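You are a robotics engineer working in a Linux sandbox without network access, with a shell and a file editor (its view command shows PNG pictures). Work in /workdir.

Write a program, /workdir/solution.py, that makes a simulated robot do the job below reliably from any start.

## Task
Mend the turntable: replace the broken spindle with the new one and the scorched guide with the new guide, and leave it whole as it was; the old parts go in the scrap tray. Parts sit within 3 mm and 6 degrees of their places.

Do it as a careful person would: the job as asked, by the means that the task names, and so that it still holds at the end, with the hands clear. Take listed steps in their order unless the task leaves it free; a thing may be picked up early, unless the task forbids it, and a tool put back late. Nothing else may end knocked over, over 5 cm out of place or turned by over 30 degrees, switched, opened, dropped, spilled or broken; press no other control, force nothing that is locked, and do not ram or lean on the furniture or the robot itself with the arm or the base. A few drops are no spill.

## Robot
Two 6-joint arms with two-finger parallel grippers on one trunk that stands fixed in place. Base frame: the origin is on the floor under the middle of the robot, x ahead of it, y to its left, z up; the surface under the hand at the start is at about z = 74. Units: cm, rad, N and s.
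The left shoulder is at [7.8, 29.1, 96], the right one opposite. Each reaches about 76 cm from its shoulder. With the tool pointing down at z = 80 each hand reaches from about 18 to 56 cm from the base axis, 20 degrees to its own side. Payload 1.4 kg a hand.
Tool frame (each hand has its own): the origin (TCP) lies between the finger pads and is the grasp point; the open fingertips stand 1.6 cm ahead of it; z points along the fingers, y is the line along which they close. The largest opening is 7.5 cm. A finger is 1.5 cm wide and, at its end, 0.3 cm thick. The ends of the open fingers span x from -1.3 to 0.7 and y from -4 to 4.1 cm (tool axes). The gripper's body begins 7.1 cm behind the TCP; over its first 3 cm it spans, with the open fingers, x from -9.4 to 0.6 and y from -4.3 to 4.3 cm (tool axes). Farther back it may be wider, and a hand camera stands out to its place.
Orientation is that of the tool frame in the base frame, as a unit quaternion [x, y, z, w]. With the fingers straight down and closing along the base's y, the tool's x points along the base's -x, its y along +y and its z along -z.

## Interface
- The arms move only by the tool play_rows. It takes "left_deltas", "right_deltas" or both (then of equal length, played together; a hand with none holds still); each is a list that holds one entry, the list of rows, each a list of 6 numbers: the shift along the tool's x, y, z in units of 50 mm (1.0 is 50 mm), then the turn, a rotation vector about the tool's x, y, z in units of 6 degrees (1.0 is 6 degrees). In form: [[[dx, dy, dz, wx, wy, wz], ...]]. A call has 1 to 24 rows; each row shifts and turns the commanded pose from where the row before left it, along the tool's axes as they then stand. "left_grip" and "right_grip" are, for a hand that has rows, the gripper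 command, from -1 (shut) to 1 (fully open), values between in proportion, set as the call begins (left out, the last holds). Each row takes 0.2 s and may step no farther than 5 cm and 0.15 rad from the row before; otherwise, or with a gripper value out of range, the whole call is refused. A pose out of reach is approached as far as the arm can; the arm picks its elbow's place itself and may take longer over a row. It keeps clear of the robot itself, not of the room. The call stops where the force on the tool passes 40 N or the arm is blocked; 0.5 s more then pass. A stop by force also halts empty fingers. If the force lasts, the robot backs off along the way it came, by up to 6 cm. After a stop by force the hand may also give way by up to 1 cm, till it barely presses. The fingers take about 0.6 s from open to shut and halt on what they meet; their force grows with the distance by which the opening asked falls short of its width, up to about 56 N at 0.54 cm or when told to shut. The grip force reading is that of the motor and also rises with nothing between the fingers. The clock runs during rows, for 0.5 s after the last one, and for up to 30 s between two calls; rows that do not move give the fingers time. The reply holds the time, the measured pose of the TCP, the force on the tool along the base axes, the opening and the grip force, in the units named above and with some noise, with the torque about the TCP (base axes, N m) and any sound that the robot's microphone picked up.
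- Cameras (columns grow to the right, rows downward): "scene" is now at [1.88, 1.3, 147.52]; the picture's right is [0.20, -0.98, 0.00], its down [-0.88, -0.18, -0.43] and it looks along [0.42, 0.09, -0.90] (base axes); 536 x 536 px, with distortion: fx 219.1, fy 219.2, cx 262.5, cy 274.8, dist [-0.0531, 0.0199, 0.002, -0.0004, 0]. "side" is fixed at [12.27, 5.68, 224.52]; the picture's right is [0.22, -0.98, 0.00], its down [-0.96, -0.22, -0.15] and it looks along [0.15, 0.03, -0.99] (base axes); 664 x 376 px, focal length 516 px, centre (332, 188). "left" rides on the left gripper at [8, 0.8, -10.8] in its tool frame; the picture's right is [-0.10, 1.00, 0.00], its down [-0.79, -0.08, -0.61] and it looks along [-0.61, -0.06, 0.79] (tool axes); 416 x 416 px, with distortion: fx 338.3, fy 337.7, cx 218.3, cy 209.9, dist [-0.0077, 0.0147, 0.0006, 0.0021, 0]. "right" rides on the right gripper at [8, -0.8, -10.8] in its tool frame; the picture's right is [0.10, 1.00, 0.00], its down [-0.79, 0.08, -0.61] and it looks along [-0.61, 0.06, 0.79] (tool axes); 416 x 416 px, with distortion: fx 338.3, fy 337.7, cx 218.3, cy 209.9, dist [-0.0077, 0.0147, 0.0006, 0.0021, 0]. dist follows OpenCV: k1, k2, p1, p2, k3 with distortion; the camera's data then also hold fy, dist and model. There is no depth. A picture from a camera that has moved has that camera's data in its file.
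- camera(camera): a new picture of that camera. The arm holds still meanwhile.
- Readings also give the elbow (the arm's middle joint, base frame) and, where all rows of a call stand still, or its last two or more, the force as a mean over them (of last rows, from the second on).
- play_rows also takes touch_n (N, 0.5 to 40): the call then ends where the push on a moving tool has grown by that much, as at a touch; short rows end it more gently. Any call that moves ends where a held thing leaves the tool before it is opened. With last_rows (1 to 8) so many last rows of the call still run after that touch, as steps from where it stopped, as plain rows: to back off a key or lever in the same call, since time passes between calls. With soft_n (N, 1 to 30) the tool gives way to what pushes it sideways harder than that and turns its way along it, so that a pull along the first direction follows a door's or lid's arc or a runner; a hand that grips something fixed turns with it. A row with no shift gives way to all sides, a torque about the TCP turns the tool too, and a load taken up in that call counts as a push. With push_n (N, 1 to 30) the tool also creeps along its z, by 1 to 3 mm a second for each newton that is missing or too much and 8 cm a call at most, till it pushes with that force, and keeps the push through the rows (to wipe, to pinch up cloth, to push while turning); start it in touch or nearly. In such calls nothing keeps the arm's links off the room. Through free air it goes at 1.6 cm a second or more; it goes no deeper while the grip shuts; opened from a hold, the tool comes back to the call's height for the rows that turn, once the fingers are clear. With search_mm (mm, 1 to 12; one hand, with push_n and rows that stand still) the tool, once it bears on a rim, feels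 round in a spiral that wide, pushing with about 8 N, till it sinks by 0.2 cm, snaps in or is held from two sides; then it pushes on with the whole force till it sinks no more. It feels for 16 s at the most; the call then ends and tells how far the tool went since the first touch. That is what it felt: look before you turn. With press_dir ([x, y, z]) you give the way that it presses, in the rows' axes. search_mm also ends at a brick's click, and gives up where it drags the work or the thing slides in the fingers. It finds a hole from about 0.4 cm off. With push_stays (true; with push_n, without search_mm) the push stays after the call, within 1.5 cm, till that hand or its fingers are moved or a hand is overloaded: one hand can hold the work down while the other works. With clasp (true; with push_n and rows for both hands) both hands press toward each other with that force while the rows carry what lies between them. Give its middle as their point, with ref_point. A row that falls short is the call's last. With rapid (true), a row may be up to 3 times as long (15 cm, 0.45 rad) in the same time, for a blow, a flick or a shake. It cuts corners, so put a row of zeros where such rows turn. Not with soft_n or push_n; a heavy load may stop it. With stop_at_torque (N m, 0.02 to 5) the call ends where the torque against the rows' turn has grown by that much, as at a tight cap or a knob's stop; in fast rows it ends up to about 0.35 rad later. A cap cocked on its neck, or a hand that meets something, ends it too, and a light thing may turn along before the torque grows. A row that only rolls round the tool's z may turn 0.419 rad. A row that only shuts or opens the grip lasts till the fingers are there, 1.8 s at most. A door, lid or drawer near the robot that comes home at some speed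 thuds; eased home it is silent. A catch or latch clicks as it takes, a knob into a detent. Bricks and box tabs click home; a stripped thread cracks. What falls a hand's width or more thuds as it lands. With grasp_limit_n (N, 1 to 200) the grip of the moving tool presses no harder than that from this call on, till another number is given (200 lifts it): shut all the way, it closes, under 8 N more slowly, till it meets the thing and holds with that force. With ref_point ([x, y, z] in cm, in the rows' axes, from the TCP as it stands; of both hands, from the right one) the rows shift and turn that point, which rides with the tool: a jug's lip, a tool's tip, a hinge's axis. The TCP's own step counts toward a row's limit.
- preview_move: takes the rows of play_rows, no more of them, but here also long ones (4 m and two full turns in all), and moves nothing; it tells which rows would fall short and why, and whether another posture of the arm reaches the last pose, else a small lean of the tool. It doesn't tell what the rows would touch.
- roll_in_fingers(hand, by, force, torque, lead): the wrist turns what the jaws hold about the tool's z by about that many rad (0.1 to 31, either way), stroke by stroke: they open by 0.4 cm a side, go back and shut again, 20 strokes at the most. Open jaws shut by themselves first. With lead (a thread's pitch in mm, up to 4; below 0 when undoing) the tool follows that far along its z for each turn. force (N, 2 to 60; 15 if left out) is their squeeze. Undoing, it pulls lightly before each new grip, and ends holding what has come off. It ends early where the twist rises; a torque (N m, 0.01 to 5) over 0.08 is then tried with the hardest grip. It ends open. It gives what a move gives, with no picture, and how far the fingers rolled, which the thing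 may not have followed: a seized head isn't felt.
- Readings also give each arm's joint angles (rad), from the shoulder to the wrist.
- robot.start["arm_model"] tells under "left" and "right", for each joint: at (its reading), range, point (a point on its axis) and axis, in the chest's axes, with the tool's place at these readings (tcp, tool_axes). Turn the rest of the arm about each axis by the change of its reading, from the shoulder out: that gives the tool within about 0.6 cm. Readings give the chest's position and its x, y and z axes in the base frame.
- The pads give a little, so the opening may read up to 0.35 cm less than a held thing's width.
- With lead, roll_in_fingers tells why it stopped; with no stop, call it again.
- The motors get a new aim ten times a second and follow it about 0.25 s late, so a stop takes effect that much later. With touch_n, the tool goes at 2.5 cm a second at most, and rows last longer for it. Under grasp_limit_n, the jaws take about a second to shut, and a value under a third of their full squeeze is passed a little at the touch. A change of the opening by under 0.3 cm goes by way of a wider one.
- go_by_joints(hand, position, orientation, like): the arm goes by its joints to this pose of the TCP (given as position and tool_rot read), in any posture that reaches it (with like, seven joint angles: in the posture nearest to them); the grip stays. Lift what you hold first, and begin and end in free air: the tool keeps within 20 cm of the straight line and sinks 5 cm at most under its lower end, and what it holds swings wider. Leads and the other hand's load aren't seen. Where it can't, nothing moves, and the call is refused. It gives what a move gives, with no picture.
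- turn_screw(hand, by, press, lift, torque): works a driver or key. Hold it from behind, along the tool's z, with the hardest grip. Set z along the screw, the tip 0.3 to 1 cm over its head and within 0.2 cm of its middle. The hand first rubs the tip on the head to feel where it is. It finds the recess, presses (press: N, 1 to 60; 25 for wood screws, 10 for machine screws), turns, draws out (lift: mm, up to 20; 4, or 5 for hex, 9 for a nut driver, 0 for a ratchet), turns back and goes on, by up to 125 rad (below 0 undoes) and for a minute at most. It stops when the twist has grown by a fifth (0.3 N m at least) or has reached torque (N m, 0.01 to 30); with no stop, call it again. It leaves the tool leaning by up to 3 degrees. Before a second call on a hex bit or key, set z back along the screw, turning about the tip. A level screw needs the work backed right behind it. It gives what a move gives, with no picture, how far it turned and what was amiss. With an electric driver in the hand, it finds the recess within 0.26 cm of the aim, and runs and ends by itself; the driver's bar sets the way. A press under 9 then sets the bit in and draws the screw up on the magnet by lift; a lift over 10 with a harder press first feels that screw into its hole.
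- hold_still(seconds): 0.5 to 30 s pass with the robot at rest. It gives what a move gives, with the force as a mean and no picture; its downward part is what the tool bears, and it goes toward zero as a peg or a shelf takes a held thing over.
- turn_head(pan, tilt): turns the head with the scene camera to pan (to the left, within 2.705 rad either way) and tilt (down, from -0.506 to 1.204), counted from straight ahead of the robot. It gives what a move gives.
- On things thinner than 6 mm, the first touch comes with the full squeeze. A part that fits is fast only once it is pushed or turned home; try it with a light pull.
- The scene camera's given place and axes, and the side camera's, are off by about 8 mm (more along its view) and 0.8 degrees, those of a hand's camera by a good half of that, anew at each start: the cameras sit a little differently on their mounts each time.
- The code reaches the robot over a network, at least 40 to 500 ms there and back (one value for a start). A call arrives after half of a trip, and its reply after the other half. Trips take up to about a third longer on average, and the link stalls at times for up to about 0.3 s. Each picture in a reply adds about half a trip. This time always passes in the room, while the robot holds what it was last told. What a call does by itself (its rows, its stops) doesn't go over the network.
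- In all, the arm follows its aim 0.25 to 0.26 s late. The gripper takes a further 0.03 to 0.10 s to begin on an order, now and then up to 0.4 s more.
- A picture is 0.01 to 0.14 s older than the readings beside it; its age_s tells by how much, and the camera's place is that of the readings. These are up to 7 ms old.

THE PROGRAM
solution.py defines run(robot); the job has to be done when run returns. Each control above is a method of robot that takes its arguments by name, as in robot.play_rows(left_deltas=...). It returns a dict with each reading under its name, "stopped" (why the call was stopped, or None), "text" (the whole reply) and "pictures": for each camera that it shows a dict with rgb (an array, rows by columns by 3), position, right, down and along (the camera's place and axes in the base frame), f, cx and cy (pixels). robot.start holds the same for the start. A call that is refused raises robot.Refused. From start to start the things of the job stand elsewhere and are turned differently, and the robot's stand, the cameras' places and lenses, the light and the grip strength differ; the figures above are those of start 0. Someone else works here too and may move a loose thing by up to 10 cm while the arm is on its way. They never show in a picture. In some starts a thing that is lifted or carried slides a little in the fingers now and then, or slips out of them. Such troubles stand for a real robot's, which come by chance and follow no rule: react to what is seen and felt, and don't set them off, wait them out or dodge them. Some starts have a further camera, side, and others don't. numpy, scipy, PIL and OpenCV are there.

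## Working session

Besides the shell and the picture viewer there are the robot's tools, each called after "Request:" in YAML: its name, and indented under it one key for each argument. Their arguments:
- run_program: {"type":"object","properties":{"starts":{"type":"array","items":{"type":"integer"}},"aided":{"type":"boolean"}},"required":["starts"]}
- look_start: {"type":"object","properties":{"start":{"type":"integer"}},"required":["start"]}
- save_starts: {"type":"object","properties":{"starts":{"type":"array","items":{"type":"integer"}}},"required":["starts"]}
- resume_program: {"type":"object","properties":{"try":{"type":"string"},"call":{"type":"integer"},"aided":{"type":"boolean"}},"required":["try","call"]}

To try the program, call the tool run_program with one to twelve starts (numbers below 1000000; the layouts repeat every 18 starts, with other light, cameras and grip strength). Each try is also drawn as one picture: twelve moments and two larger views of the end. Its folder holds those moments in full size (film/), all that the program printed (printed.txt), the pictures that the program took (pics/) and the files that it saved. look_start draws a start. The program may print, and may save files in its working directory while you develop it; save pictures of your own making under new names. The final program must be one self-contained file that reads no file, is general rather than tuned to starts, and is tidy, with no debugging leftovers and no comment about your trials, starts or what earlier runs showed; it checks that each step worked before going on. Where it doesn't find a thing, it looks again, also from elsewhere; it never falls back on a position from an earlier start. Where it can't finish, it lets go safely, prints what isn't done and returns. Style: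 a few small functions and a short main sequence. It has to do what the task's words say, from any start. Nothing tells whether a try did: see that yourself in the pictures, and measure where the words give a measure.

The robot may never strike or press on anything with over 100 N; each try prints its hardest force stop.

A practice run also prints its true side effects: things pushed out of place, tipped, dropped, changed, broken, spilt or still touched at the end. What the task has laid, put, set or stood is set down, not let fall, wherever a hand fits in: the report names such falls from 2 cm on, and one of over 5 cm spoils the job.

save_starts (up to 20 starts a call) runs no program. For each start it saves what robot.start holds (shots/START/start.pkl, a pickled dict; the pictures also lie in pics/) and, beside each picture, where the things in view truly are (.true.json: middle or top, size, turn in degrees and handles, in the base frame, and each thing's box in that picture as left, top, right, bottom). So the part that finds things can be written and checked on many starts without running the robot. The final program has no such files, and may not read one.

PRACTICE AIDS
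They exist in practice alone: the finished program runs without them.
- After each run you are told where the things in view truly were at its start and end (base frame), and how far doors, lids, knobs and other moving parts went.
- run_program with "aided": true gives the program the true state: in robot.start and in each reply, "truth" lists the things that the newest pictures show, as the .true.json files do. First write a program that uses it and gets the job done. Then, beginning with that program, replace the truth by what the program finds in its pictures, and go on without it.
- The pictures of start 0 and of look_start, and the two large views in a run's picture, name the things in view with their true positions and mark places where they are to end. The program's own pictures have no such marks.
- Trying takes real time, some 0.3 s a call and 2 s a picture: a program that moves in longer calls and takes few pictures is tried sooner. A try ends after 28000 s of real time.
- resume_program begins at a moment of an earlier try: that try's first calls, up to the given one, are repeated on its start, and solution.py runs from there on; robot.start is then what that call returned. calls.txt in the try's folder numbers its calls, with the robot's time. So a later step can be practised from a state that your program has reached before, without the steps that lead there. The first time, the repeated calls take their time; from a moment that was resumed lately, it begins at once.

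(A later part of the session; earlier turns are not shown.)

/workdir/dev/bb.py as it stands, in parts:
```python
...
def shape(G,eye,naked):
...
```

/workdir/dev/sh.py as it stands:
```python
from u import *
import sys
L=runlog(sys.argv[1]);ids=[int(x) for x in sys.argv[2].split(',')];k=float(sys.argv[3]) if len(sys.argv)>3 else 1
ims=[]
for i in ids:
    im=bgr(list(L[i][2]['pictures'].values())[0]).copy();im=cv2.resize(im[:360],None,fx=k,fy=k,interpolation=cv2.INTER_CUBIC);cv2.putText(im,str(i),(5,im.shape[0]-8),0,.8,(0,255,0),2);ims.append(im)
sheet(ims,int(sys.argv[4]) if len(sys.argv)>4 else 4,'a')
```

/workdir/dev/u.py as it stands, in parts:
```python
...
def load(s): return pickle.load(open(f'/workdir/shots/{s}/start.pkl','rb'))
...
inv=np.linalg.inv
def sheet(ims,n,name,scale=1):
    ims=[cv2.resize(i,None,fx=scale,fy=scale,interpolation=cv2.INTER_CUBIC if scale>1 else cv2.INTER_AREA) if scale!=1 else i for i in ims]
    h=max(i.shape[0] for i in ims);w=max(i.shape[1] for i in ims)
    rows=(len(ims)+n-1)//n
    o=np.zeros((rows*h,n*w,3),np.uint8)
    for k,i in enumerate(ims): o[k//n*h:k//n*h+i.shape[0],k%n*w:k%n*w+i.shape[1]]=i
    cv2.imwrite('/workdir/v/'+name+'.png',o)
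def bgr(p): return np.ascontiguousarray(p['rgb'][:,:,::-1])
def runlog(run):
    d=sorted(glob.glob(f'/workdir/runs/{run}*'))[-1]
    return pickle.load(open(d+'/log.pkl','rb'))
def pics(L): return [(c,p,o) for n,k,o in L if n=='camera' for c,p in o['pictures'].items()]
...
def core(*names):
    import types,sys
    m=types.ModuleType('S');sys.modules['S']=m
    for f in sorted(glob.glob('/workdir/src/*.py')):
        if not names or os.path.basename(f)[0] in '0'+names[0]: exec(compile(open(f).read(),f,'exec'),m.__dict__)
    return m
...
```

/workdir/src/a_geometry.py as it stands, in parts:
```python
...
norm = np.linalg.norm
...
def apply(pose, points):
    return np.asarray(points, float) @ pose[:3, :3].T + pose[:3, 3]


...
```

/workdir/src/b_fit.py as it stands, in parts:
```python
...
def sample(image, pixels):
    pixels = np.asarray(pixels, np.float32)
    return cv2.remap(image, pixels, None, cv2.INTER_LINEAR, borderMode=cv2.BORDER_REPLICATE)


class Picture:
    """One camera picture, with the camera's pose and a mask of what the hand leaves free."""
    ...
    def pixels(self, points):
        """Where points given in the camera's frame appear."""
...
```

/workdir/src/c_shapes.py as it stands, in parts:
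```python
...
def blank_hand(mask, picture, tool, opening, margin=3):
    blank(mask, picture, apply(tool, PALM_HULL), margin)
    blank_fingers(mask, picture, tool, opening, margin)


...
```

```bash
cd /workdir; grep -v "pic" runs/021*/printed.txt | sed 's/trim.* F/F/' | head -56 | cut -c1-140; cd dev; python sh.py 021 227,233,235,239,249,251,257,259 1 4
```

```text
True
#172 t217 r to [37.25  8.02 83.07] err [ 0.15 -0.07  2.91] [ 0.1 -0.3 -0.3] F [-3.1, -4.0, -2.1] w 3.82   
#173 t218 r to [37.25  8.02 83.07] err [-0.12 -0.34  1.61] [-0.7  0.6 -0.2] F [-3.7, -3.5, -1.7] w 3.82   
#174 t220 r to [37.25  8.02 83.07] err [-0.14 -0.39  0.86] [-0.6  0.5 -0.1] F [-3.5, -3.6, -0.1] w 3.82   
#175 t222 r to [37.25  8.02 83.07] err [-0.02 -0.18  0.53] [-0.   0.  -0.1] F [-2.0, -2.6, -0.5] w 3.82   
#177 t223 r to [37.25  8.02 82.72] err [-0.08 -0.27  0.19] [-0.   0.   0.1] F [-2.6, -2.4, -1.9] w 3.82   
#178 t224 r to [37.25  8.02 82.72] err [ 0.12 -0.01  0.58] [ 0.3 -0.3 -0.1] F [-2.4, -3.8, -1.5] w 3.82   
#179 t226 r to [37.25  8.02 82.72] err [0.11 0.03 0.51] [ 0.4 -0.4 -0.1] F [-4.2, -6.5, -1.3] w 3.82   
#180 t227 r to [37.25  8.02 82.72] err [ 0.01 -0.05  0.  ] [-0.2  0.2 -0. ] F [-0.4, -1.2, 0.5] w 3.82   
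    TRUE broken spindle [38.2, 7.8, 80.5] yaw -82.0 tilt 1 [79.0, 82.0]
#182 t230 r to [37.25  8.02 80.97] err [ 0.12 -0.07  0.16] [ 0.2 -0.5 -0.1] F [2.0, 2.4, 6.8] w 3.82 2  [('heard', 'snap')]
    TRUE broken spindle [38.3, 7.8, 79.0] yaw -82.0 tilt 0 [77.6, 80.5]
#184 t233 r to [37.25  8.02 80.97] err [ 0.07 -0.08  0.12] [ 0.2 -0.3  0. ] F [-0.8, -2.0, 7.1] w 3.82 6  
    TRUE broken spindle [38.3, 7.8, 79.0] yaw -82.0 tilt 0 [77.6, 80.5]
#186 t237 r to [37.26  8.12 80.97] err [ 0.13 -0.14  0.2 ] [-0.  -0.7  5.6] F [-0.9, -4.1, 3.4] w 3.86 2  
    TRUE broken spindle [38.3, 7.8, 79.1] yaw -82.0 tilt 0 [77.6, 80.5]
#188 t240 r to [37.26  8.12 83.97] err [-0.09 -0.04 -0.07] [-0.2  0.3  0.3] F [4.5, 3.8, 0.2] w 3.86   [('heard', 'pop')]
    TRUE broken spindle [38.1, 7.8, 81.7] yaw -89.0 tilt 1 [80.2, 83.1]
#190 t243 r to [37.32  8.31 83.07] err [-0.    0.07  0.53] [0.6 0.1 0.5] F [-3.0, -4.0, 0.0] w 3.86   
#191 t245 r to [37.32  8.31 83.07] err [-0.2  -0.2   0.04] [-0.1  0.6  0.2] F [0.6, -0.8, 0.4] w 3.86   
#192 t246 r to [37.32  8.31 83.07] err [ 0.06  0.01 -0.03] [ 0.2  0.1 -0.2] F [-2.2, -1.8, -1.1] w 3.86   
#194 t248 r to [37.32  8.31 82.72] err [ 0.09 -0.03  0.3 ] [ 0.1  0.1 -0.3] F [2.3, 3.1, 1.1] w 3.86   
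#195 t249 r to [37.32  8.31 82.72] err [-0.03 -0.22 -0.06] [-0.2  0.2 -0.3] F [-2.1, -2.2, -0.5] w 3.86   
#196 t250 r to [37.32  8.31 82.72] err [-0.05 -0.13 -0.08] [-0.1  0.1 -0.2] F [-2.2, -2.7, -0.4] w 3.86   
#197 t252 r to [37.32  8.31 82.72] err [-0.07 -0.11 -0.07] [-0.   0.2 -0. ] F [0.2, -1.1, -0.4] w 3.86   
    TRUE broken spindle [38.0, 7.7, 80.4] yaw -104.0 tilt 0 [78.9, 81.9]
#199 t254 r to [37.32  8.31 80.97] err [ 0.11 -0.13  0.19] [-0.  -0.5 -0. ] F [2.9, 3.3, 7.1] w 3.86 2  [('heard', 'snap')]
    TRUE broken spindle [38.2, 7.7, 79.1] yaw -104.0 tilt 0 [77.6, 80.5]
#201 t257 r to [37.32  8.31 80.97] err [ 0.07 -0.09  0.15] [-0.1 -0.3  0. ] F [0.1, -1.8, 8.5] w 3.86 6  
    TRUE broken spindle [38.2, 7.7, 79.0] yaw -104.0 tilt 0 [77.6, 80.5]
#204 t264 r to [37.26  8.12 80.97] err [-0.01 -0.23  0.32] [-0.5 -0.5 -2.7] F [3.3, 6.1, 2.4] w 3.82 2  
    TRUE broken spindle [38.2, 7.7, 79.0] yaw -104.0 tilt 0 [77.6, 80.5]
#206 t266 r to [37.26  8.12 83.97] err [ 0.22 -0.03 -1.25] [-0.5 -0.4 -1.3] F [2.6, 3.2, 1.5] w 1.83  STOP stopped in row 6 (right hand): th
    TRUE broken spindle [38.2, 7.9, 79.1] yaw -114.0 tilt 10 [77.1, 81.1]
#208 t270 r to [37.28  7.8  83.07] err [ 0.18 -0.09 -0.95] [ 0.2 -1.7 -0.4] F [-4.0, -4.3, 4.6] w 0.0   [('heard', 'snap')]
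#209 t272 r to [37.28  7.8  83.07] err [ 0.14 -0.01 -0.96] [-0.3 -0.7 -0.3] F [0.9, 0.0, 5.8] w 0.0   
#210 t273 r to [37.28  7.8  83.07] err [-0.06  0.3  -0.91] [0.5 0.2 0.1] F [-2.5, -1.9, 2.0] w 0.0   
#211 t275 r to [37.28  7.8  83.07] err [-0.24  0.07 -0.77] [-0.   0.6  0. ] F [0.3, -0.6, 1.8] w 0.0   
#213 t276 r to [37.28  7.8  82.72] err [-0.19  0.01 -0.53] [-0.2  0.5  0.2] F [-2.3, -2.6, 2.0] w 0.0   
#214 t278 r to [37.28  7.8  82.72] err [-0.18  0.02 -0.52] [-0.2  0.5  0.2] F [-0.1, -0.1, 2.2] w 0.0   
#215 t279 r to [37.28  7.8  82.72] err [-0.24 -0.03 -0.49] [-0.3  0.7  0.2] F [-2.0, -2.3, 1.3] w 0.0   
#216 t280 r to [37.28  7.8  82.72] err [-0.14  0.07 -0.47] [-0.1  0.4  0.2] F [0.4, -0.4, 1.4] w 0.0   
    TRUE broken spindle [38.2, 7.7, 79.0] yaw -113.0 tilt 0 [77.6, 80.5]
#218 t283 r to [37.28  7.8  80.97] err [-0.08  0.    1.04] [ 0.2 -0.  -0.2] F [1.2, 0.0, 15.6] w 0.0 2  
    TRUE broken spindle [38.2, 7.7, 79.0] yaw -113.0 tilt 0 [77.6, 80.5]
#220 t286 r to [37.28  7.8  80.97] err [-0.1  -0.04  0.98] [ 0.2  0.  -0.2] F [-0.3, -0.5, 18.6] w 0.0 6  
    TRUE broken spindle [38.2, 7.7, 79.0] yaw -113.0 tilt 0 [77.6, 80.5]
#223 t296 r to [37.26  8.12 80.97] err [-0.02 -0.3   1.01] [-0.2 -0.   0.1] F [-0.2, -1.1, 13.6] w 0.0 2  
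    TRUE broken spindle [38.2, 7.7, 79.0] yaw -113.0 tilt 0 [77.6, 80.5]
#225 t299 r to [37.26  8.12 83.97] err [-0.14 -0.28 -0.87] [-0.6  0.4  0.2] F [-0.8, -1.1, 0.0] w 0.0   
    TRUE broken spindle [38.2, 7.7, 79.0] yaw -113.0 tilt 0 [77.6, 80.5]
#227 t303 r to [ 43.42 -19.53  80.87] err [-1.16 -0.07 -1.54] [-0.2  2.4  0.3] F [-2.8, -0.1, -1.2] w 0.0   
#228 t305 r to [ 43.42 -19.53  77.87] err [ 0.06  0.22 -0.42] [0.4 0.1 0.2] F [-1.9, -0.7, -0.3] w 0.0   
    TRUE broken spindle [38.2, 7.7, 79.0] yaw -113.0 tilt 0 [77.6, 80.5]
#231 t309 r to [ 43.42 -19.53  85.87] err [ 0.12  0.17 -0.25] [ 0.4 -0.4  0.2] F [0.8, 0.2, 0.3] w 6.01   
    TRUE broken spindle [38.2, 7.7, 79.0] yaw -113.0 tilt 0 [77.6, 80.5]Traceback (most recent call last):
  File "/workdir/dev/sh.py", line 6, in <module>
    im=bgr(list(L[i][2]['pictures'].values())[0]).copy();im=cv2.resize(im[:360],None,fx=k,fy=k,interpolation=cv2.INTER_CUBIC);cv2.putText(im,str(i),(5,im.shape[0]-8),0,.8,(0,255,0),2);ims.append(im)
           ~~~~~~~~~~~~~~~~~~~~~~~~~~~~~~~~~~^^^
IndexError: list index out of range
```

View /workdir/v/a.png

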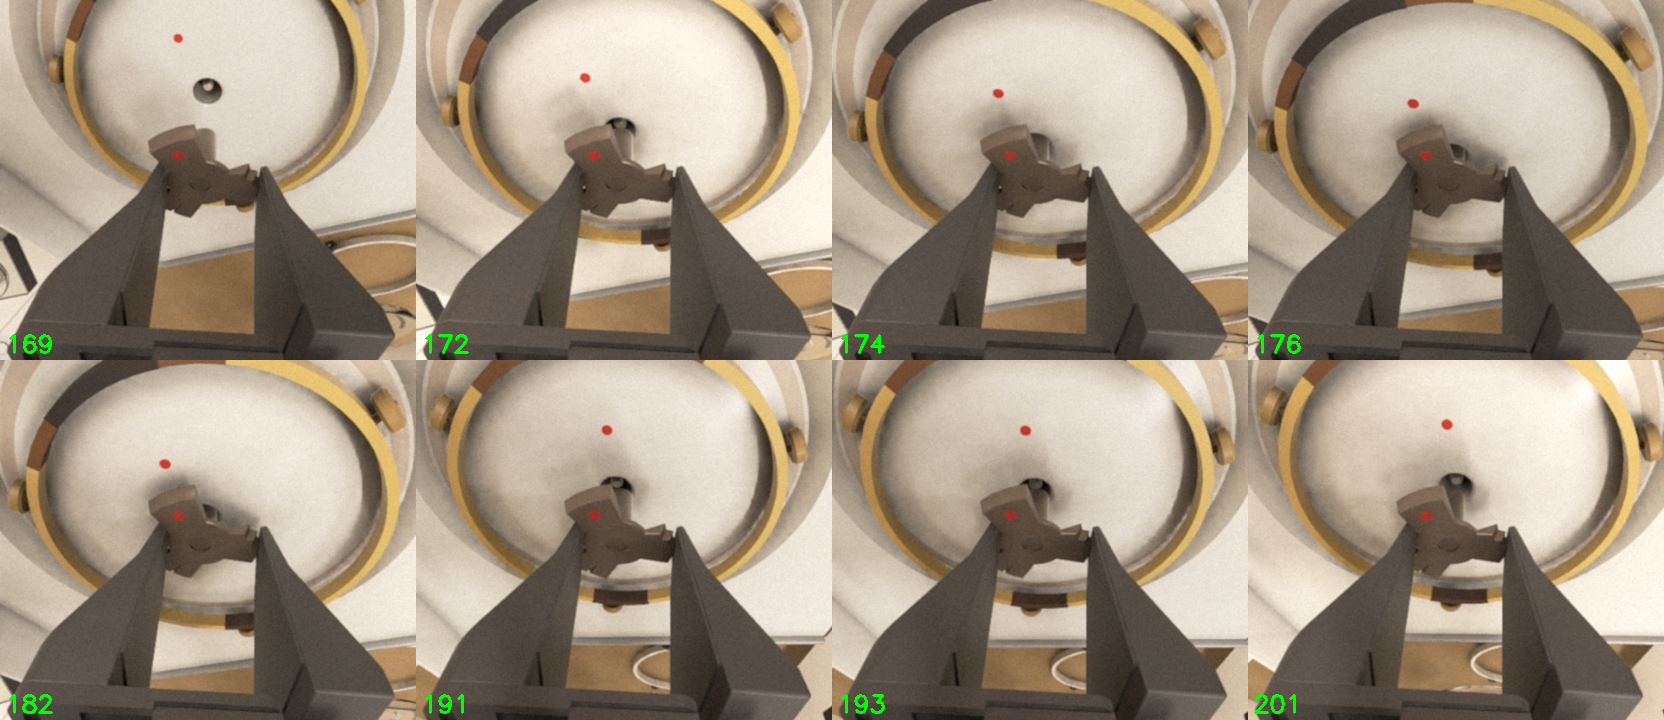

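```bash
cd /workdir; cat > dev/sh.py <<'E'
from u import *
import sys
L=runlog(sys.argv[1]);P=[i for i,l in enumerate(L) if l[0]=='camera']
if len(sys.argv)<3: print(P);sys.exit()
ids=[min(P,key=lambda p:abs(p-int(x))) for x in sys.argv[2].split(',')];k=float(sys.argv[3]) if len(sys.argv)>3 else 1
ims=[]
for i in ids:
    im=bgr(list(L[i][2]['pictures'].values())[0]).copy();im=cv2.resize(im[:340],None,fx=k,fy=k,interpolation=cv2.INTER_CUBIC if k>1 else cv2.INTER_AREA);cv2.putText(im,str(i),(5,im.shape[0]-8),0,.7,(0,255,0),2);ims.append(im)
sheet(ims,int(sys.argv[4]) if len(sys.argv)>4 else 4,'a')
E
cd dev; python sh.py 021 233,235,237,239,249,251,257,259 1 4
```

```text
(no output)
```

View /workdir/v/a.png

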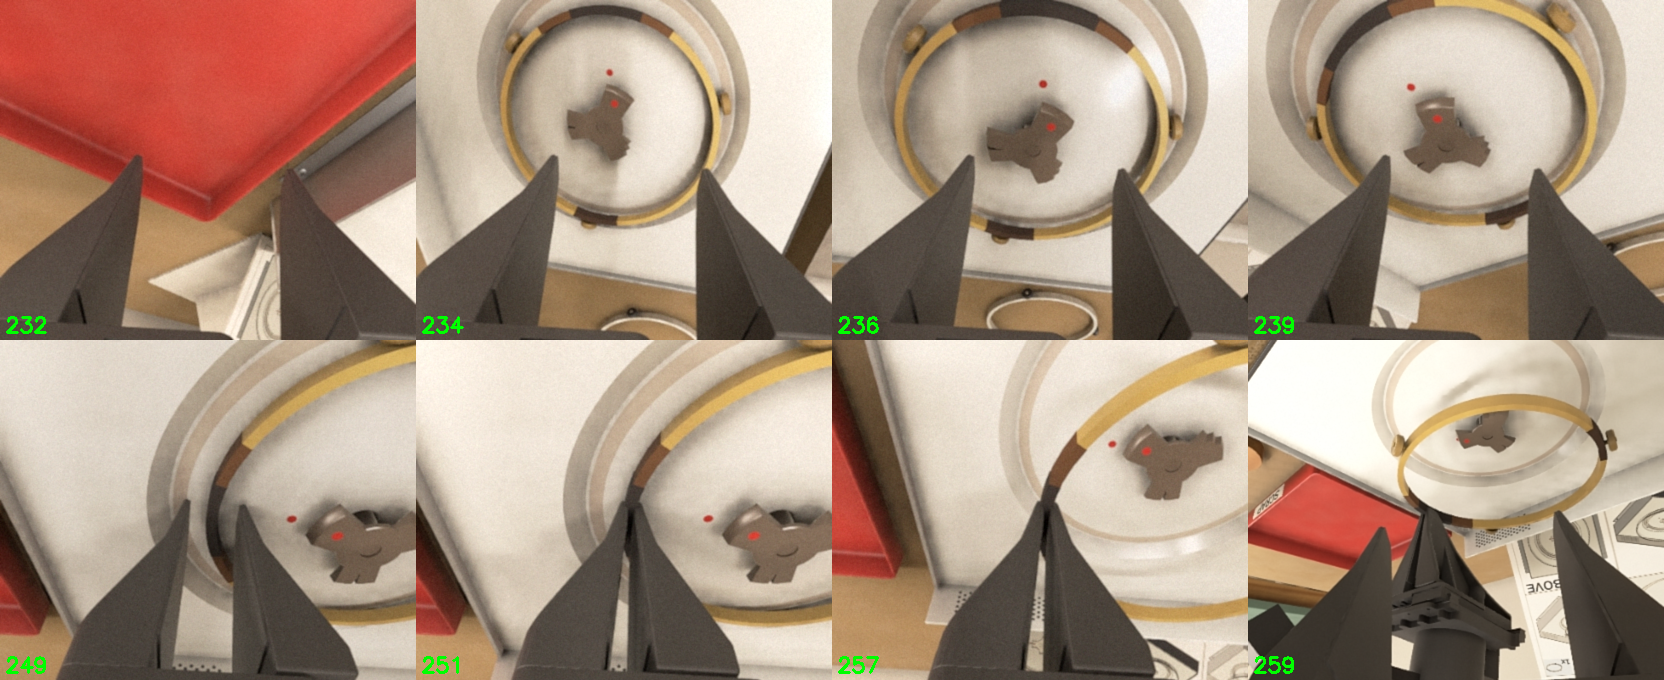

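```bash
cd /workdir/dev; python sh.py 008; python sh.py 007; cat bb.py | head -60; python - <<'E'
import pickle
b=pickle.load(open('/workdir/dev/bb.pkl','rb'))
print(type(b), len(b))
for k in (b if isinstance(b,dict) else range(len(b))):
    v=b[k];print(k,type(v),len(v) if hasattr(v,'__len__') else '')
E
```

```text
[3, 5, 7, 9, 11, 13, 15, 17, 19, 21, 23, 25, 27, 29, 32, 34, 36, 38, 40, 42, 44, 46, 48, 50, 52, 54]
[2, 3, 5, 6, 8, 9, 11, 12, 14, 15, 17, 18, 20, 21, 23]
from u import *
import sys
S=core('abc')
from x_base import Kin,rotm
names='xf yl yr zt lip rt zc dx dy dz tx ty tcx tcy zf'.split()
G=np.array([14.5,14.75,14.75,79.2,.3,9.3,79.2,0,3.1,79.1,11.5,12.5,6.5,-32,79.2])
GSD=np.array([1,1,1,1,.3,1,1,1,1,1,.02,.02,.02,.02,1])
def line(a,b,ch,n): 
    a,b=np.array(a),np.array(b);return S.Outline(a+(b-a)*((np.arange(n)+.5)/n)[:,None],np.tile((b-a)/np.linalg.norm(b-a),(n,1)),np.full(n,ch))
def circ(c,r,n,ch,sg):
    a=np.arange(n)*2*np.pi/n;return S.Outline(np.c_[r*np.cos(a),r*np.sin(a),0*a]+c,sg*np.c_[-np.sin(a),np.cos(a),0*a],np.full(n,ch))
def shape(G,eye,naked):
    xf,yl,yr,zt,lip,rt,zc,dx,dy,dz,tx,ty,tcx,tcy,zf=G;zt-=79;dz-=79;zc-=79;zf-=79
    E=[line([-xf,14,zf],[-xf,-14,zf],S.PALE,50)];ok=[np.ones(50)]
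    for s,ys in ((1,yl),(-1,yr)):
        z=zt+lip*(eye[1]*s>14.75);E.append(line([14*s,ys*s,z],[-14*s,ys*s,z],S.PALE,50));ok.append(np.ones(50))
    E+=[circ([0,0,zc],rt,120,S.PALE,-1),circ([dx,-dy,dz],.2,12,S.RED,1)];ok+=[np.full(120,naked),np.full(12,naked and eye[1]<.4*eye[2])]
    c=np.array([tcx,tcy,0])
    for s in (1,-1):
        E.append(line(c+[tx*s,-11*s,-2],c+[tx*s,11*s,-2],S.RED,30));ok.append(np.full(30,(eye[0]-6.5)*s<11.5))
        E.append(line(c+[10*s,ty*s,-2],c+[-10*s,ty*s,-2],S.RED,30));ok.append(np.full(30,(eye[1]+32)*s<12.5))
    E=S.joined(*E);ok=np.concatenate(ok)>0
    for z,xr in ((.5,(-15,15)),(2.5,(13,20)),(4.5,(8,15.5))):
        X=E.points+(eye-E.points)*((z-E.points[:,2])/(eye[2]-E.points[:,2]))[:,None]
        ok&=~((E.points[:,2]<-1)&(abs(X[:,1])<15.7)&(X[:,0]>xr[0])&(X[:,0]<xr[1]))
    if not naked:
        X=E.points+(eye-E.points)*((2.5-E.points[:,2])/(eye[2]-E.points[:,2]))[:,None];ok&=np.hypot(*X[:,:2].T)>13
    return E,ok
def chain(K,q):
    M=np.eye(4);A=[];P=[]
    for a,p,d in zip(K.ax,K.pt,q-K.at):
        A.append(M[:3,:3]@a);P.append(M[:3,:3]@p+M[:3,3]);R=rotm(a*d);M=M@T(R,p-R@p)
    return M@K.E,np.array(A),np.array(P)
def torque(K,q):
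    F,A,P=chain(K,q)
    ms=[(1,1.4,(P[1]+P[2])/2),(2,1.0,(P[2]+P[3])/2),(3,.45,P[4]),(4,.4,S.apply(F,[-4.4,0,-14])),(5,.7,S.apply(F,[-3,0,-9]))]
    return np.array([sum(np.cross(c-P[j],[0,0,-m*.0981])@A[j] for i,m,c in ms if i>=j) for j in range(6)])
D=pickle.load(open('ba1.pkl','rb'))
runs=['011','012_start3','012_start8','012_start5','012_start14']
keys=[(run,h) for run in runs for h in ['left','right']];Ks={}
for run,h in keys:
    L=runlog(run);K=Ks[run,h]=Kin(L[0][2],h)
    for r,p in zip([r for r in D if (r['run'],r['h'])==(run,h)],[p for c,p,o in pics(L) if c==h]):
        r['p']=p=S.Picture(p);S.blank_hand(p.free,p,inv(r['M']),7.49);p.rgb=p.rgb.astype(np.uint8);p.channels={c:p.channels[c] for c in (S.PALE,S.RED)}
        r['tau']=torque(K,r['q']);r['k']=keys.index((run,h));r['lag']=r['q']-r['qc']
def match(r,reach,g):
    r['eye']=inv(r['pose'])[:3,3];E,ok=shape(g,r['eye'],r['run']=='011');px,n=r['p'].trace(r['pose'],E)
    d,seen,found=S.match_edges(r['p'],E,px,n,reach,r['p'].free,.04);f=found&ok
    def res(G,pose): return ((r['p'].pixels(S.apply(pose,shape(G,r['eye'],True)[0].points[f]))-px[f])*n[f]).sum(1)-d[f]
    r0=res(g,r['pose']);r['f']=f
    r['Jg']=np.array([(res(g+1e-3*e,r['pose'])-r0)/1e-3 for e in np.eye(len(G))]).T
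    r['Jp']=np.einsum('ni,nik->nk',n,r['p'].motion(r['pose'],E,np.eye(6)*.1))[f]*10
    u=(px[f]-r['p'].centre);r['Ji']=np.c_[(u*n[f]).sum(1),n[f],(u*n[f]).sum(1)*(u**2).sum(1)/338**2]
    r['r0']=r0-r['Jg']@(g-G)
I=np.eye(6);Z=lambda r:np.zeros((6,0));P0=lambda r:(I,np.full(6,.05))
def fit(D,glob,per,label,show=False,EXTRA=np.full(16,1e-5)):
    ng=glob(D[0]).shape[1];pj,psd=per(D[0]);nb=pj.shape[1];npp=nb+16;nG=len(G)
    N=nG+ng+npp*len(keys);x=np.zeros(N)
    sd=np.r_[GSD*.1,np.ones(ng)*.02,np.tile(np.r_[psd,EXTRA],len(keys))]
    for it in range(7):
<class 'list'> 320
0 <class 'numpy.ndarray'> 4
1 <class 'numpy.ndarray'> 4
2 <class 'numpy.ndarray'> 4
3 <class 'numpy.ndarray'> 4
4 <class 'numpy.ndarray'> 4
5 <class 'numpy.ndarray'> 4
6 <class 'numpy.ndarray'> 4
7 <class 'numpy.ndarray'> 4
8 <class 'numpy.ndarray'> 4
9 <class 'numpy.ndarray'> 4
10 <class 'numpy.ndarray'> 4
11 <class 'numpy.ndarray'> 4
12 <class 'numpy.ndarray'> 4
13 <class 'numpy.ndarray'> 4
14 <class 'numpy.ndarray'> 4
15 <class 'numpy.ndarray'> 4
16 <class 'numpy.ndarray'> 4
17 <class 'numpy.ndarray'> 4
18 <class 'numpy.ndarray'> 4
19 <class 'numpy.ndarray'> 4
20 <class 'numpy.ndarray'> 4
21 <class 'numpy.ndarray'> 4
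22 <class 'numpy.ndarray'> 4
23 <class 'numpy.ndarray'> 4
24 <class 'numpy.ndarray'> 4
25 <class 'numpy.ndarray'> 4
26 <class 'numpy.ndarray'> 4
27 <class 'numpy.ndarray'> 4
28 <class 'numpy.ndarray'> 4
29 <class 'numpy.ndarray'> 4
30 <class 'numpy.ndarray'> 4
31 <class 'numpy.ndarray'> 4
32 <class 'numpy.ndarray'> 4
33 <class 'numpy.ndarray'> 4
34 <class 'numpy.ndarray'> 4
35 <class 'numpy.ndarray'> 4
36 <class 'numpy.ndarray'> 4
37 <class 'numpy.ndarray'> 4
38 <class 'numpy.ndarray'> 4
39 <class 'numpy.ndarray'> 4
40 <class 'numpy.ndarray'> 4
41 <class 'numpy.ndarray'> 4
42 <class 'numpy.ndarray'> 4
43 <class 'numpy.ndarray'> 4
44 <class 'numpy.ndarray'> 4
45 <class 'numpy.ndarray'> 4
46 <class 'numpy.ndarray'> 4
47 <class 'numpy.ndarray'> 4
48 <class 'numpy.ndarray'> 4
49 <class 'numpy.ndarray'> 4
50 <class 'numpy.ndarray'> 4
51 <class 'numpy.ndarray'> 4
52 <class 'numpy.ndarray'> 4
53 <class 'numpy.ndarray'> 4
54 <class 'numpy.ndarray'> 4
55 <class 'numpy.ndarray'> 4
56 <class 'numpy.ndarray'> 4
57 <class 'numpy.ndarray'> 4
58 <class 'numpy.ndarray'> 4
59 <class 'numpy.ndarray'> 4
60 <class 'numpy.ndarray'> 4
61 <class 'numpy.ndarray'> 4
62 <class 'numpy.ndarray'> 4
63 <class 'numpy.ndarray'> 4
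64 <class 'numpy.ndarray'> 4
65 <class 'numpy.ndarray'> 4
66 <class 'numpy.ndarray'> 4
67 <class 'numpy.ndarray'> 4
68 <class 'numpy.ndarray'> 4
69 <class 'numpy.ndarray'> 4
70 <class 'numpy.ndarray'> 4
71 <class 'numpy.ndarray'> 4
72 <class 'numpy.ndarray'> 4
73 <class 'numpy.ndarray'> 4
74 <class 'numpy.ndarray'> 4
75 <class 'numpy.ndarray'> 4
76 <class 'numpy.ndarray'> 4
77 <class 'numpy.ndarray'> 4
78 <class 'numpy.ndarray'> 4
79 <class 'numpy.ndarray'> 4
80 <class 'numpy.ndarray'> 4
81 <class 'numpy.ndarray'> 4
82 <class 'numpy.ndarray'> 4
83 <class 'numpy.ndarray'> 4
84 <class 'numpy.ndarray'> 4
85 <class 'numpy.ndarray'> 4
86 <class 'numpy.ndarray'> 4
87 <class 'numpy.ndarray'> 4
88 <class 'numpy.ndarray'> 4
89 <class 'numpy.ndarray'> 4
90 <class 'numpy.ndarray'> 4
91 <class 'numpy.ndarray'> 4
92 <class 'numpy.ndarray'> 4
93 <class 'numpy.ndarray'> 4
94 <class 'numpy.ndarray'> 4
95 <class 'numpy.ndarray'> 4
96 <class 'numpy.ndarray'> 4
97 <class 'numpy.ndarray'> 4
98 <class 'numpy.ndarray'> 4
99 <class 'numpy.ndarray'> 4
100 <class 'numpy.ndarray'> 4
101 <class 'numpy.ndarray'> 4
102 <class 'numpy.ndarray'> 4
103 <class 'numpy.ndarray'> 4
104 <class 'numpy.ndarray'> 4
105 <class 'numpy.ndarray'> 4
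106 <class 'numpy.ndarray'> 4
107 <class 'numpy.ndarray'> 4
108 <class 'numpy.ndarray'> 4
109 <class 'numpy.ndarray'> 4
110 <class 'numpy.ndarray'> 4
111 <class 'numpy.ndarray'> 4
112 <class 'numpy.ndarray'> 4
113 <class 'numpy.ndarray'> 4
114 <class 'numpy.ndarray'> 4
115 <class 'numpy.ndarray'> 4
116 <class 'numpy.ndarray'> 4
117 <class 'numpy.ndarray'> 4
118 <class 'numpy.ndarray'> 4
119 <class 'numpy.ndarray'> 4
120 <class 'numpy.ndarray'> 4
121 <class 'numpy.ndarray'> 4
122 <class 'numpy.ndarray'> 4
123 <class 'numpy.ndarray'> 4
124 <class 'numpy.ndarray'> 4
125 <class 'numpy.ndarray'> 4
126 <class 'numpy.ndarray'> 4
127 <class 'numpy.ndarray'> 4
128 <class 'numpy.ndarray'> 4
129 <class 'numpy.ndarray'> 4
130 <class 'numpy.ndarray'> 4
131 <class 'numpy.ndarray'> 4
132 <class 'numpy.ndarray'> 4
133 <class 'numpy.ndarray'> 4
134 <class 'numpy.ndarray'> 4
135 <class 'numpy.ndarray'> 4
136 <class 'numpy.ndarray'> 4
137 <class 'numpy.ndarray'> 4
138 <class 'numpy.ndarray'> 4
139 <class 'numpy.ndarray'> 4
140 <class 'numpy.ndarray'> 4
141 <class 'numpy.ndarray'> 4
142 <class 'numpy.ndarray'> 4
143 <class 'numpy.ndarray'> 4
144 <class 'numpy.ndarray'> 4
145 <class 'numpy.ndarray'> 4
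146 <class 'numpy.ndarray'> 4
147 <class 'numpy.ndarray'> 4
148 <class 'numpy.ndarray'> 4
149 <class 'numpy.ndarray'> 4
150 <class 'numpy.ndarray'> 4
151 <class 'numpy.ndarray'> 4
152 <class 'numpy.ndarray'> 4
153 <class 'numpy.ndarray'> 4
154 <class 'numpy.ndarray'> 4
155 <class 'numpy.ndarray'> 4
156 <class 'numpy.ndarray'> 4
157 <class 'numpy.ndarray'> 4
158 <class 'numpy.ndarray'> 4
159 <class 'numpy.ndarray'> 4
160 <class 'numpy.ndarray'> 4
161 <class 'numpy.ndarray'> 4
162 <class 'numpy.ndarray'> 4
163 <class 'numpy.ndarray'> 4
164 <class 'numpy.ndarray'> 4
165 <class 'numpy.ndarray'> 4
166 <class 'numpy.ndarray'> 4
167 <class 'numpy.ndarray'> 4
168 <class 'numpy.ndarray'> 4
169 <class 'numpy.ndarray'> 4
170 <class 'numpy.ndarray'> 4
171 <class 'numpy.ndarray'> 4
172 <class 'numpy.ndarray'> 4
173 <class 'numpy.ndarray'> 4
174 <class 'numpy.ndarray'> 4
175 <class 'numpy.ndarray'> 4
176 <class 'numpy.ndarray'> 4
177 <class 'numpy.ndarray'> 4
178 <class 'numpy.ndarray'> 4
179 <class 'numpy.ndarray'> 4
180 <class 'numpy.ndarray'> 4
181 <class 'numpy.ndarray'> 4
182 <class 'numpy.ndarray'> 4
183 <class 'numpy.ndarray'> 4
184 <class 'numpy.ndarray'> 4
185 <class 'numpy.ndarray'> 4
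186 <class 'numpy.ndarray'> 4
187 <class 'numpy.ndarray'> 4
188 <class 'numpy.ndarray'> 4
189 <class 'numpy.ndarray'> 4
190 <class 'numpy.ndarray'> 4
191 <class 'numpy.ndarray'> 4
192 <class 'numpy.ndarray'> 4
193 <class 'numpy.ndarray'> 4
194 <class 'numpy.ndarray'> 4
195 <class 'numpy.ndarray'> 4
196 <class 'numpy.ndarray'> 4
197 <class 'numpy.ndarray'> 4
198 <class 'numpy.ndarray'> 4
199 <class 'numpy.ndarray'> 4
200 <class 'numpy.ndarray'> 4
201 <class 'numpy.ndarray'> 4
202 <class 'numpy.ndarray'> 4
203 <class 'numpy.ndarray'> 4
204 <class 'numpy.ndarray'> 4
205 <class 'numpy.ndarray'> 4
206 <class 'numpy.ndarray'> 4
207 <class 'numpy.ndarray'> 4
208 <class 'numpy.ndarray'> 4
209 <class 'numpy.ndarray'> 4
210 <class 'numpy.ndarray'> 4
211 <class 'numpy.ndarray'> 4
212 <class 'numpy.ndarray'> 4
213 <class 'numpy.ndarray'> 4
214 <class 'numpy.ndarray'> 4
215 <class 'numpy.ndarray'> 4
216 <class 'numpy.ndarray'> 4
217 <class 'numpy.ndarray'> 4
218 <class 'numpy.ndarray'> 4
219 <class 'numpy.ndarray'> 4
220 <class 'numpy.ndarray'> 4
221 <class 'numpy.ndarray'> 4
222 <class 'numpy.ndarray'> 4
223 <class 'numpy.ndarray'> 4
224 <class 'numpy.ndarray'> 4
225 <class 'numpy.ndarray'> 4
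226 <class 'numpy.ndarray'> 4
227 <class 'numpy.ndarray'> 4
228 <class 'numpy.ndarray'> 4
229 <class 'numpy.ndarray'> 4
230 <class 'numpy.ndarray'> 4
231 <class 'numpy.ndarray'> 4
232 <class 'numpy.ndarray'> 4
233 <class 'numpy.ndarray'> 4
234 <class 'numpy.ndarray'> 4
235 <class 'numpy.ndarray'> 4
236 <class 'numpy.ndarray'> 4
237 <class 'numpy.ndarray'> 4
238 <class 'numpy.ndarray'> 4
239 <class 'numpy.ndarray'> 4
240 <class 'numpy.ndarray'> 4
241 <class 'numpy.ndarray'> 4
242 <class 'numpy.ndarray'> 4
243 <class 'numpy.ndarray'> 4
244 <class 'numpy.ndarray'> 4
245 <class 'numpy.ndarray'> 4
246 <class 'numpy.ndarray'> 4
247 <class 'numpy.ndarray'> 4
248 <class 'numpy.ndarray'> 4
249 <class 'numpy.ndarray'> 4
250 <class 'numpy.ndarray'> 4
251 <class 'numpy.ndarray'> 4
252 <class 'numpy.ndarray'> 4
253 <class 'numpy.ndarray'> 4
254 <class 'numpy.ndarray'> 4
255 <class 'numpy.ndarray'> 4
256 <class 'numpy.ndarray'> 4
257 <class 'numpy.ndarray'> 4
258 <class 'numpy.ndarray'> 4
259 <class 'numpy.ndarray'> 4
260 <class 'numpy.ndarray'> 4
261 <class 'numpy.ndarray'> 4
262 <class 'numpy.ndarray'> 4
263 <class 'numpy.ndarray'> 4
264 <class 'numpy.ndarray'> 4
265 <class 'numpy.ndarray'> 4
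266 <class 'numpy.ndarray'> 4
267 <class 'numpy.ndarray'> 4
268 <class 'numpy.ndarray'> 4
269 <class 'numpy.ndarray'> 4
270 <class 'numpy.ndarray'> 4
271 <class 'numpy.ndarray'> 4
272 <class 'numpy.ndarray'> 4
273 <class 'numpy.ndarray'> 4
274 <class 'numpy.ndarray'> 4
275 <class 'numpy.ndarray'> 4
276 <class 'numpy.ndarray'> 4
277 <class 'numpy.ndarray'> 4
278 <class 'numpy.ndarray'> 4
279 <class 'numpy.ndarray'> 4
280 <class 'numpy.ndarray'> 4
281 <class 'numpy.ndarray'> 4
282 <class 'numpy.ndarray'> 4
283 <class 'numpy.ndarray'> 4
284 <class 'numpy.ndarray'> 4
285 <class 'numpy.ndarray'> 4
286 <class 'numpy.ndarray'> 4
287 <class 'numpy.ndarray'> 4
288 <class 'numpy.ndarray'> 4
289 <class 'numpy.ndarray'> 4
290 <class 'numpy.ndarray'> 4
291 <class 'numpy.ndarray'> 4
292 <class 'numpy.ndarray'> 4
293 <class 'numpy.ndarray'> 4
294 <class 'numpy.ndarray'> 4
295 <class 'numpy.ndarray'> 4
296 <class 'numpy.ndarray'> 4
297 <class 'numpy.ndarray'> 4
298 <class 'numpy.ndarray'> 4
299 <class 'numpy.ndarray'> 4
300 <class 'numpy.ndarray'> 4
301 <class 'numpy.ndarray'> 4
302 <class 'numpy.ndarray'> 4
303 <class 'numpy.ndarray'> 4
304 <class 'numpy.ndarray'> 4
305 <class 'numpy.ndarray'> 4
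306 <class 'numpy.ndarray'> 4
307 <class 'numpy.ndarray'> 4
308 <class 'numpy.ndarray'> 4
309 <class 'numpy.ndarray'> 4
310 <class 'numpy.ndarray'> 4
311 <class 'numpy.ndarray'> 4
312 <class 'numpy.ndarray'> 4
313 <class 'numpy.ndarray'> 4
314 <class 'numpy.ndarray'> 4
315 <class 'numpy.ndarray'> 4
316 <class 'numpy.ndarray'> 4
317 <class 'numpy.ndarray'> 4
318 <class 'numpy.ndarray'> 4
319 <class 'numpy.ndarray'> 4
```

```bash
cd /workdir/dev; python sh.py 008 3,9,15,23,32,40,46,54 1 4; cp ../v/a.png ../v/b.png; python sh.py 012_start3 5,11,21,31,41,51,81,101 1 4
```

```text
(no output)
```

View /workdir/v/b.png

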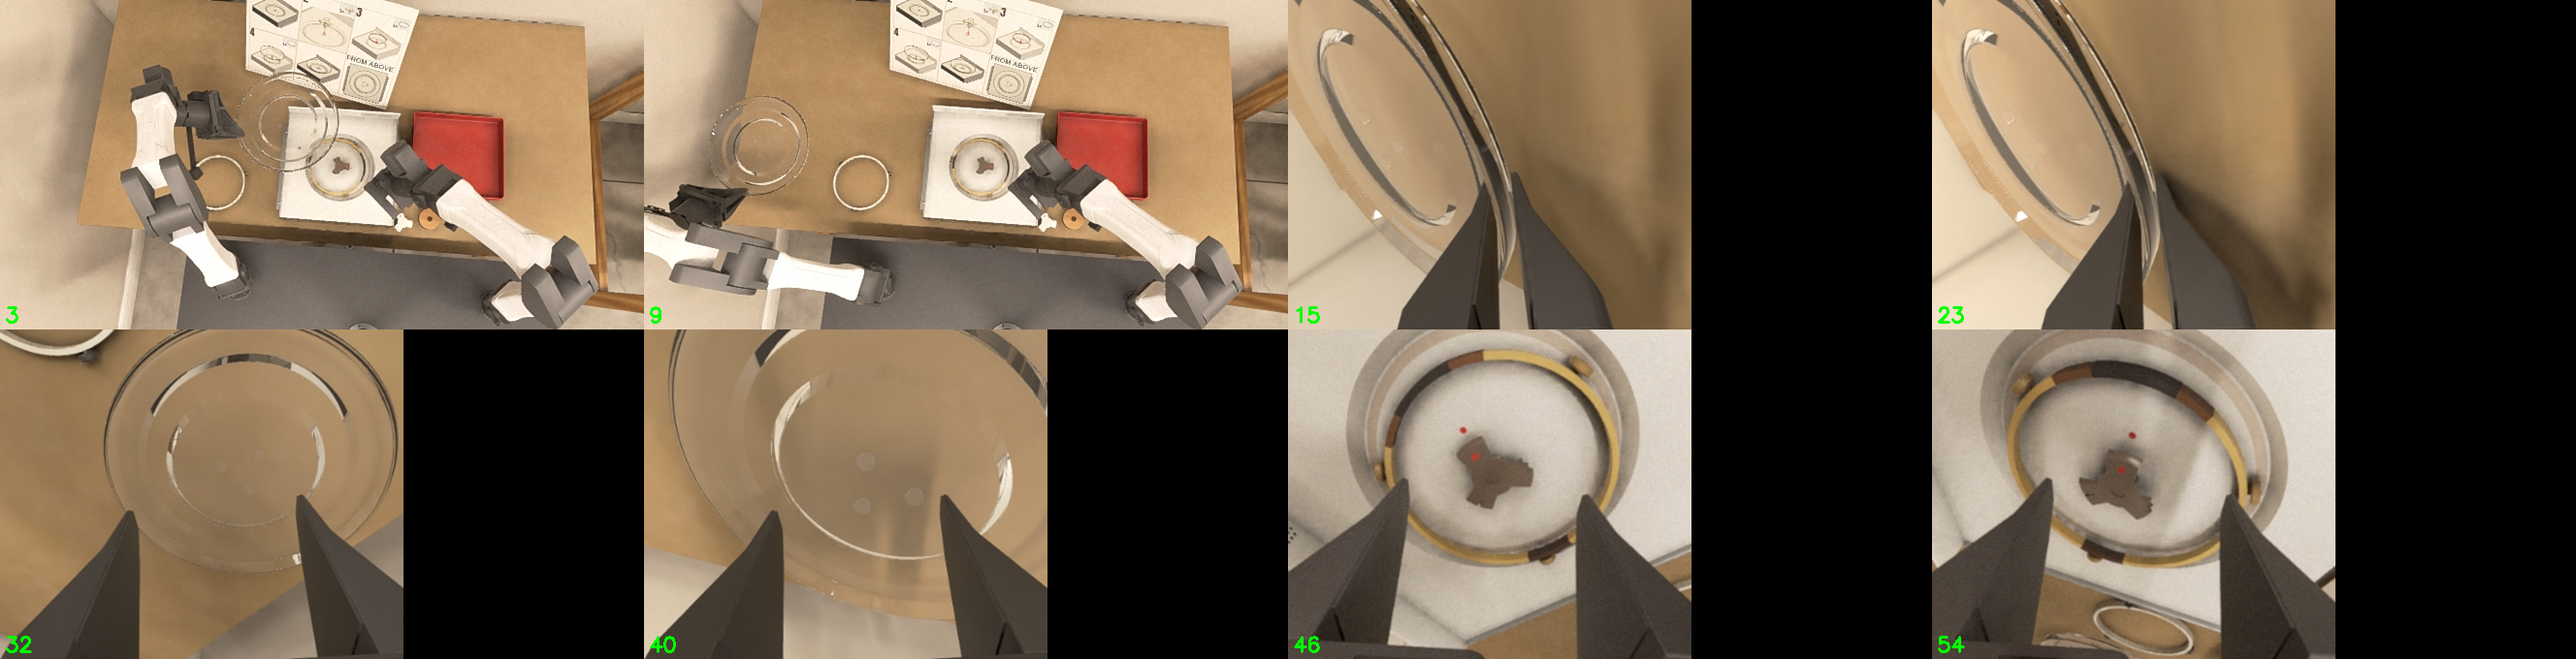

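View /workdir/v/a.png

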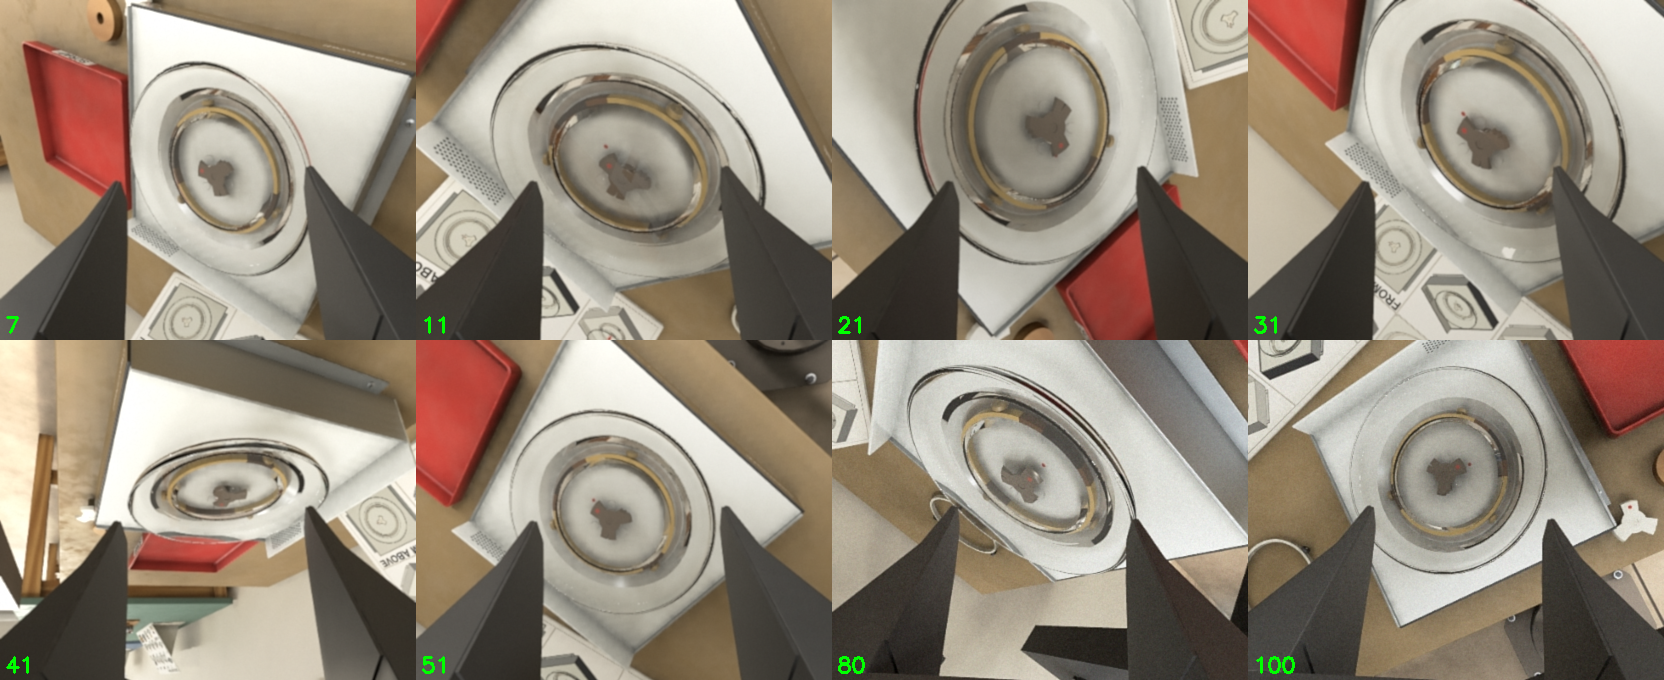

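```bash
cd /workdir/dev; cat > pl1.py <<'E'
from u import *
S=core('abc')
D=pickle.load(open('ba1.pkl','rb'));B=pickle.load(open('bb.pkl','rb'))
for r,b in zip(D,B): r['pose']=b
V=[]
for run in ['011','012_start3','012_start8','012_start5','012_start14']:
    L=runlog(run)
    for h in ('left','right'):
        for r,p in zip([r for r in D if (r['run'],r['h'])==(run,h)],[p for c,p,o in pics(L) if c==h]):
            V.append(dict(run=run,h=h,shot=p,pose=r['pose'],M=r['M']))
pickle.dump(V,open('views.pkl','wb'))
off=np.arange(-1.5,1.5,.02);rows=[];phis=[]
for v in V:
    if v['run']=='011': continue
    p=S.Picture(v['shot']);S.blank_hand(p.free,p,inv(v['M']),7.49);eye=inv(v['pose'])[:3,3]
    a=np.arange(120)*np.pi/60;rr=np.c_[np.cos(a),np.sin(a),0*a];c=11.9*rr+[0,0,2.9];t=np.cross([0,0,1],rr)
    n=np.cross(t,eye-c);n/=S.norm(n,axis=1)[:,None];phi=np.degrees(np.arctan2(n[:,2],(n*rr).sum(1)))
    px=p.pixels(S.apply(v['pose'],c[:,None]+off[:,None]*n[:,None]))
    g=S.sample(p.rgb.mean(2),px);ok=(S.sample(p.free,px)>.5).all(1)&(g[:,-30:].min(1)>140)&(g[:,-30:].std(1)<6)
    rows.append(g[ok]/g[ok,-30:].mean(1)[:,None]);phis.append(phi[ok])
rows=np.concatenate(rows);phis=np.concatenate(phis);o=np.argsort(phis)
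im=[];
for f in range(-70,70,5):
    k=(phis>=f)&(phis<f+5)
    if k.sum()<20: im.append(np.zeros(len(off)));continue
    m=rows[k].mean(0);im.append(m);d=rows[k][:,8:]-rows[k][:,:-8];w=(off[4:-4]>-.1)&(off[4:-4]<.8);e=off[4:-4][w][d[:,w].argmax(1)]
    print(f,k.sum(),'edge %.2f iqr %.2f rise %.2f'%(np.median(e),np.subtract(*np.percentile(e,[75,25])),np.median(d[:,w].max(1))),'min at %.2f'%off[60:][m[60:].argmin()])
a=cv2.resize(np.array(im),(600,560),interpolation=cv2.INTER_NEAREST);b=cv2.resize(rows[o][::len(o)//560][:560],(600,560))
cv2.imwrite('../v/a.png',np.clip(np.c_[(a-.5)*400,b*200],0,255))
E
python pl1.py
```

```text
-55 68 edge 0.34 iqr 0.16 rise 0.47 min at 0.14
-50 163 edge 0.36 iqr 0.20 rise 0.58 min at 0.12
-45 275 edge 0.38 iqr 0.25 rise 0.52 min at 0.24
-40 379 edge 0.38 iqr 0.26 rise 0.40 min at 0.26
-35 583 edge 0.36 iqr 0.22 rise 0.31 min at 0.22
-30 679 edge 0.28 iqr 0.26 rise 0.27 min at 0.22
-25 707 edge 0.06 iqr 0.20 rise 0.39 min at -0.06
-20 655 edge 0.12 iqr 0.18 rise 0.51 min at 0.00
-15 738 edge 0.20 iqr 0.18 rise 0.55 min at 0.06
-10 673 edge 0.24 iqr 0.16 rise 0.51 min at 0.08
-5 714 edge 0.28 iqr 0.18 rise 0.46 min at 0.10
0 716 edge 0.30 iqr 0.22 rise 0.48 min at 0.14
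5 580 edge 0.32 iqr 0.20 rise 0.52 min at 0.16
10 557 edge 0.36 iqr 0.22 rise 0.53 min at 0.22
15 560 edge 0.40 iqr 0.21 rise 0.49 min at 0.26
20 582 edge 0.42 iqr 0.24 rise 0.38 min at 0.26
25 594 edge 0.46 iqr 0.24 rise 0.21 min at 0.28
30 678 edge 0.44 iqr 0.22 rise 0.14 min at 0.30
35 702 edge 0.42 iqr 0.20 rise 0.14 min at 0.32
40 667 edge 0.44 iqr 0.20 rise 0.14 min at 0.36
45 688 edge 0.44 iqr 0.22 rise 0.11 min at 0.38
50 594 edge 0.48 iqr 0.28 rise 0.09 min at 0.40
55 369 edge 0.48 iqr 0.30 rise 0.09 min at 0.40
60 162 edge 0.43 iqr 0.42 rise 0.06 min at 0.70
65 67 edge 0.40 iqr 0.32 rise 0.04 min at 0.86[ WARN:0@3.488] global loadsave.cpp:1063 imwrite_ Unsupported depth image for selected encoder is fallbacked to CV_8U.
```

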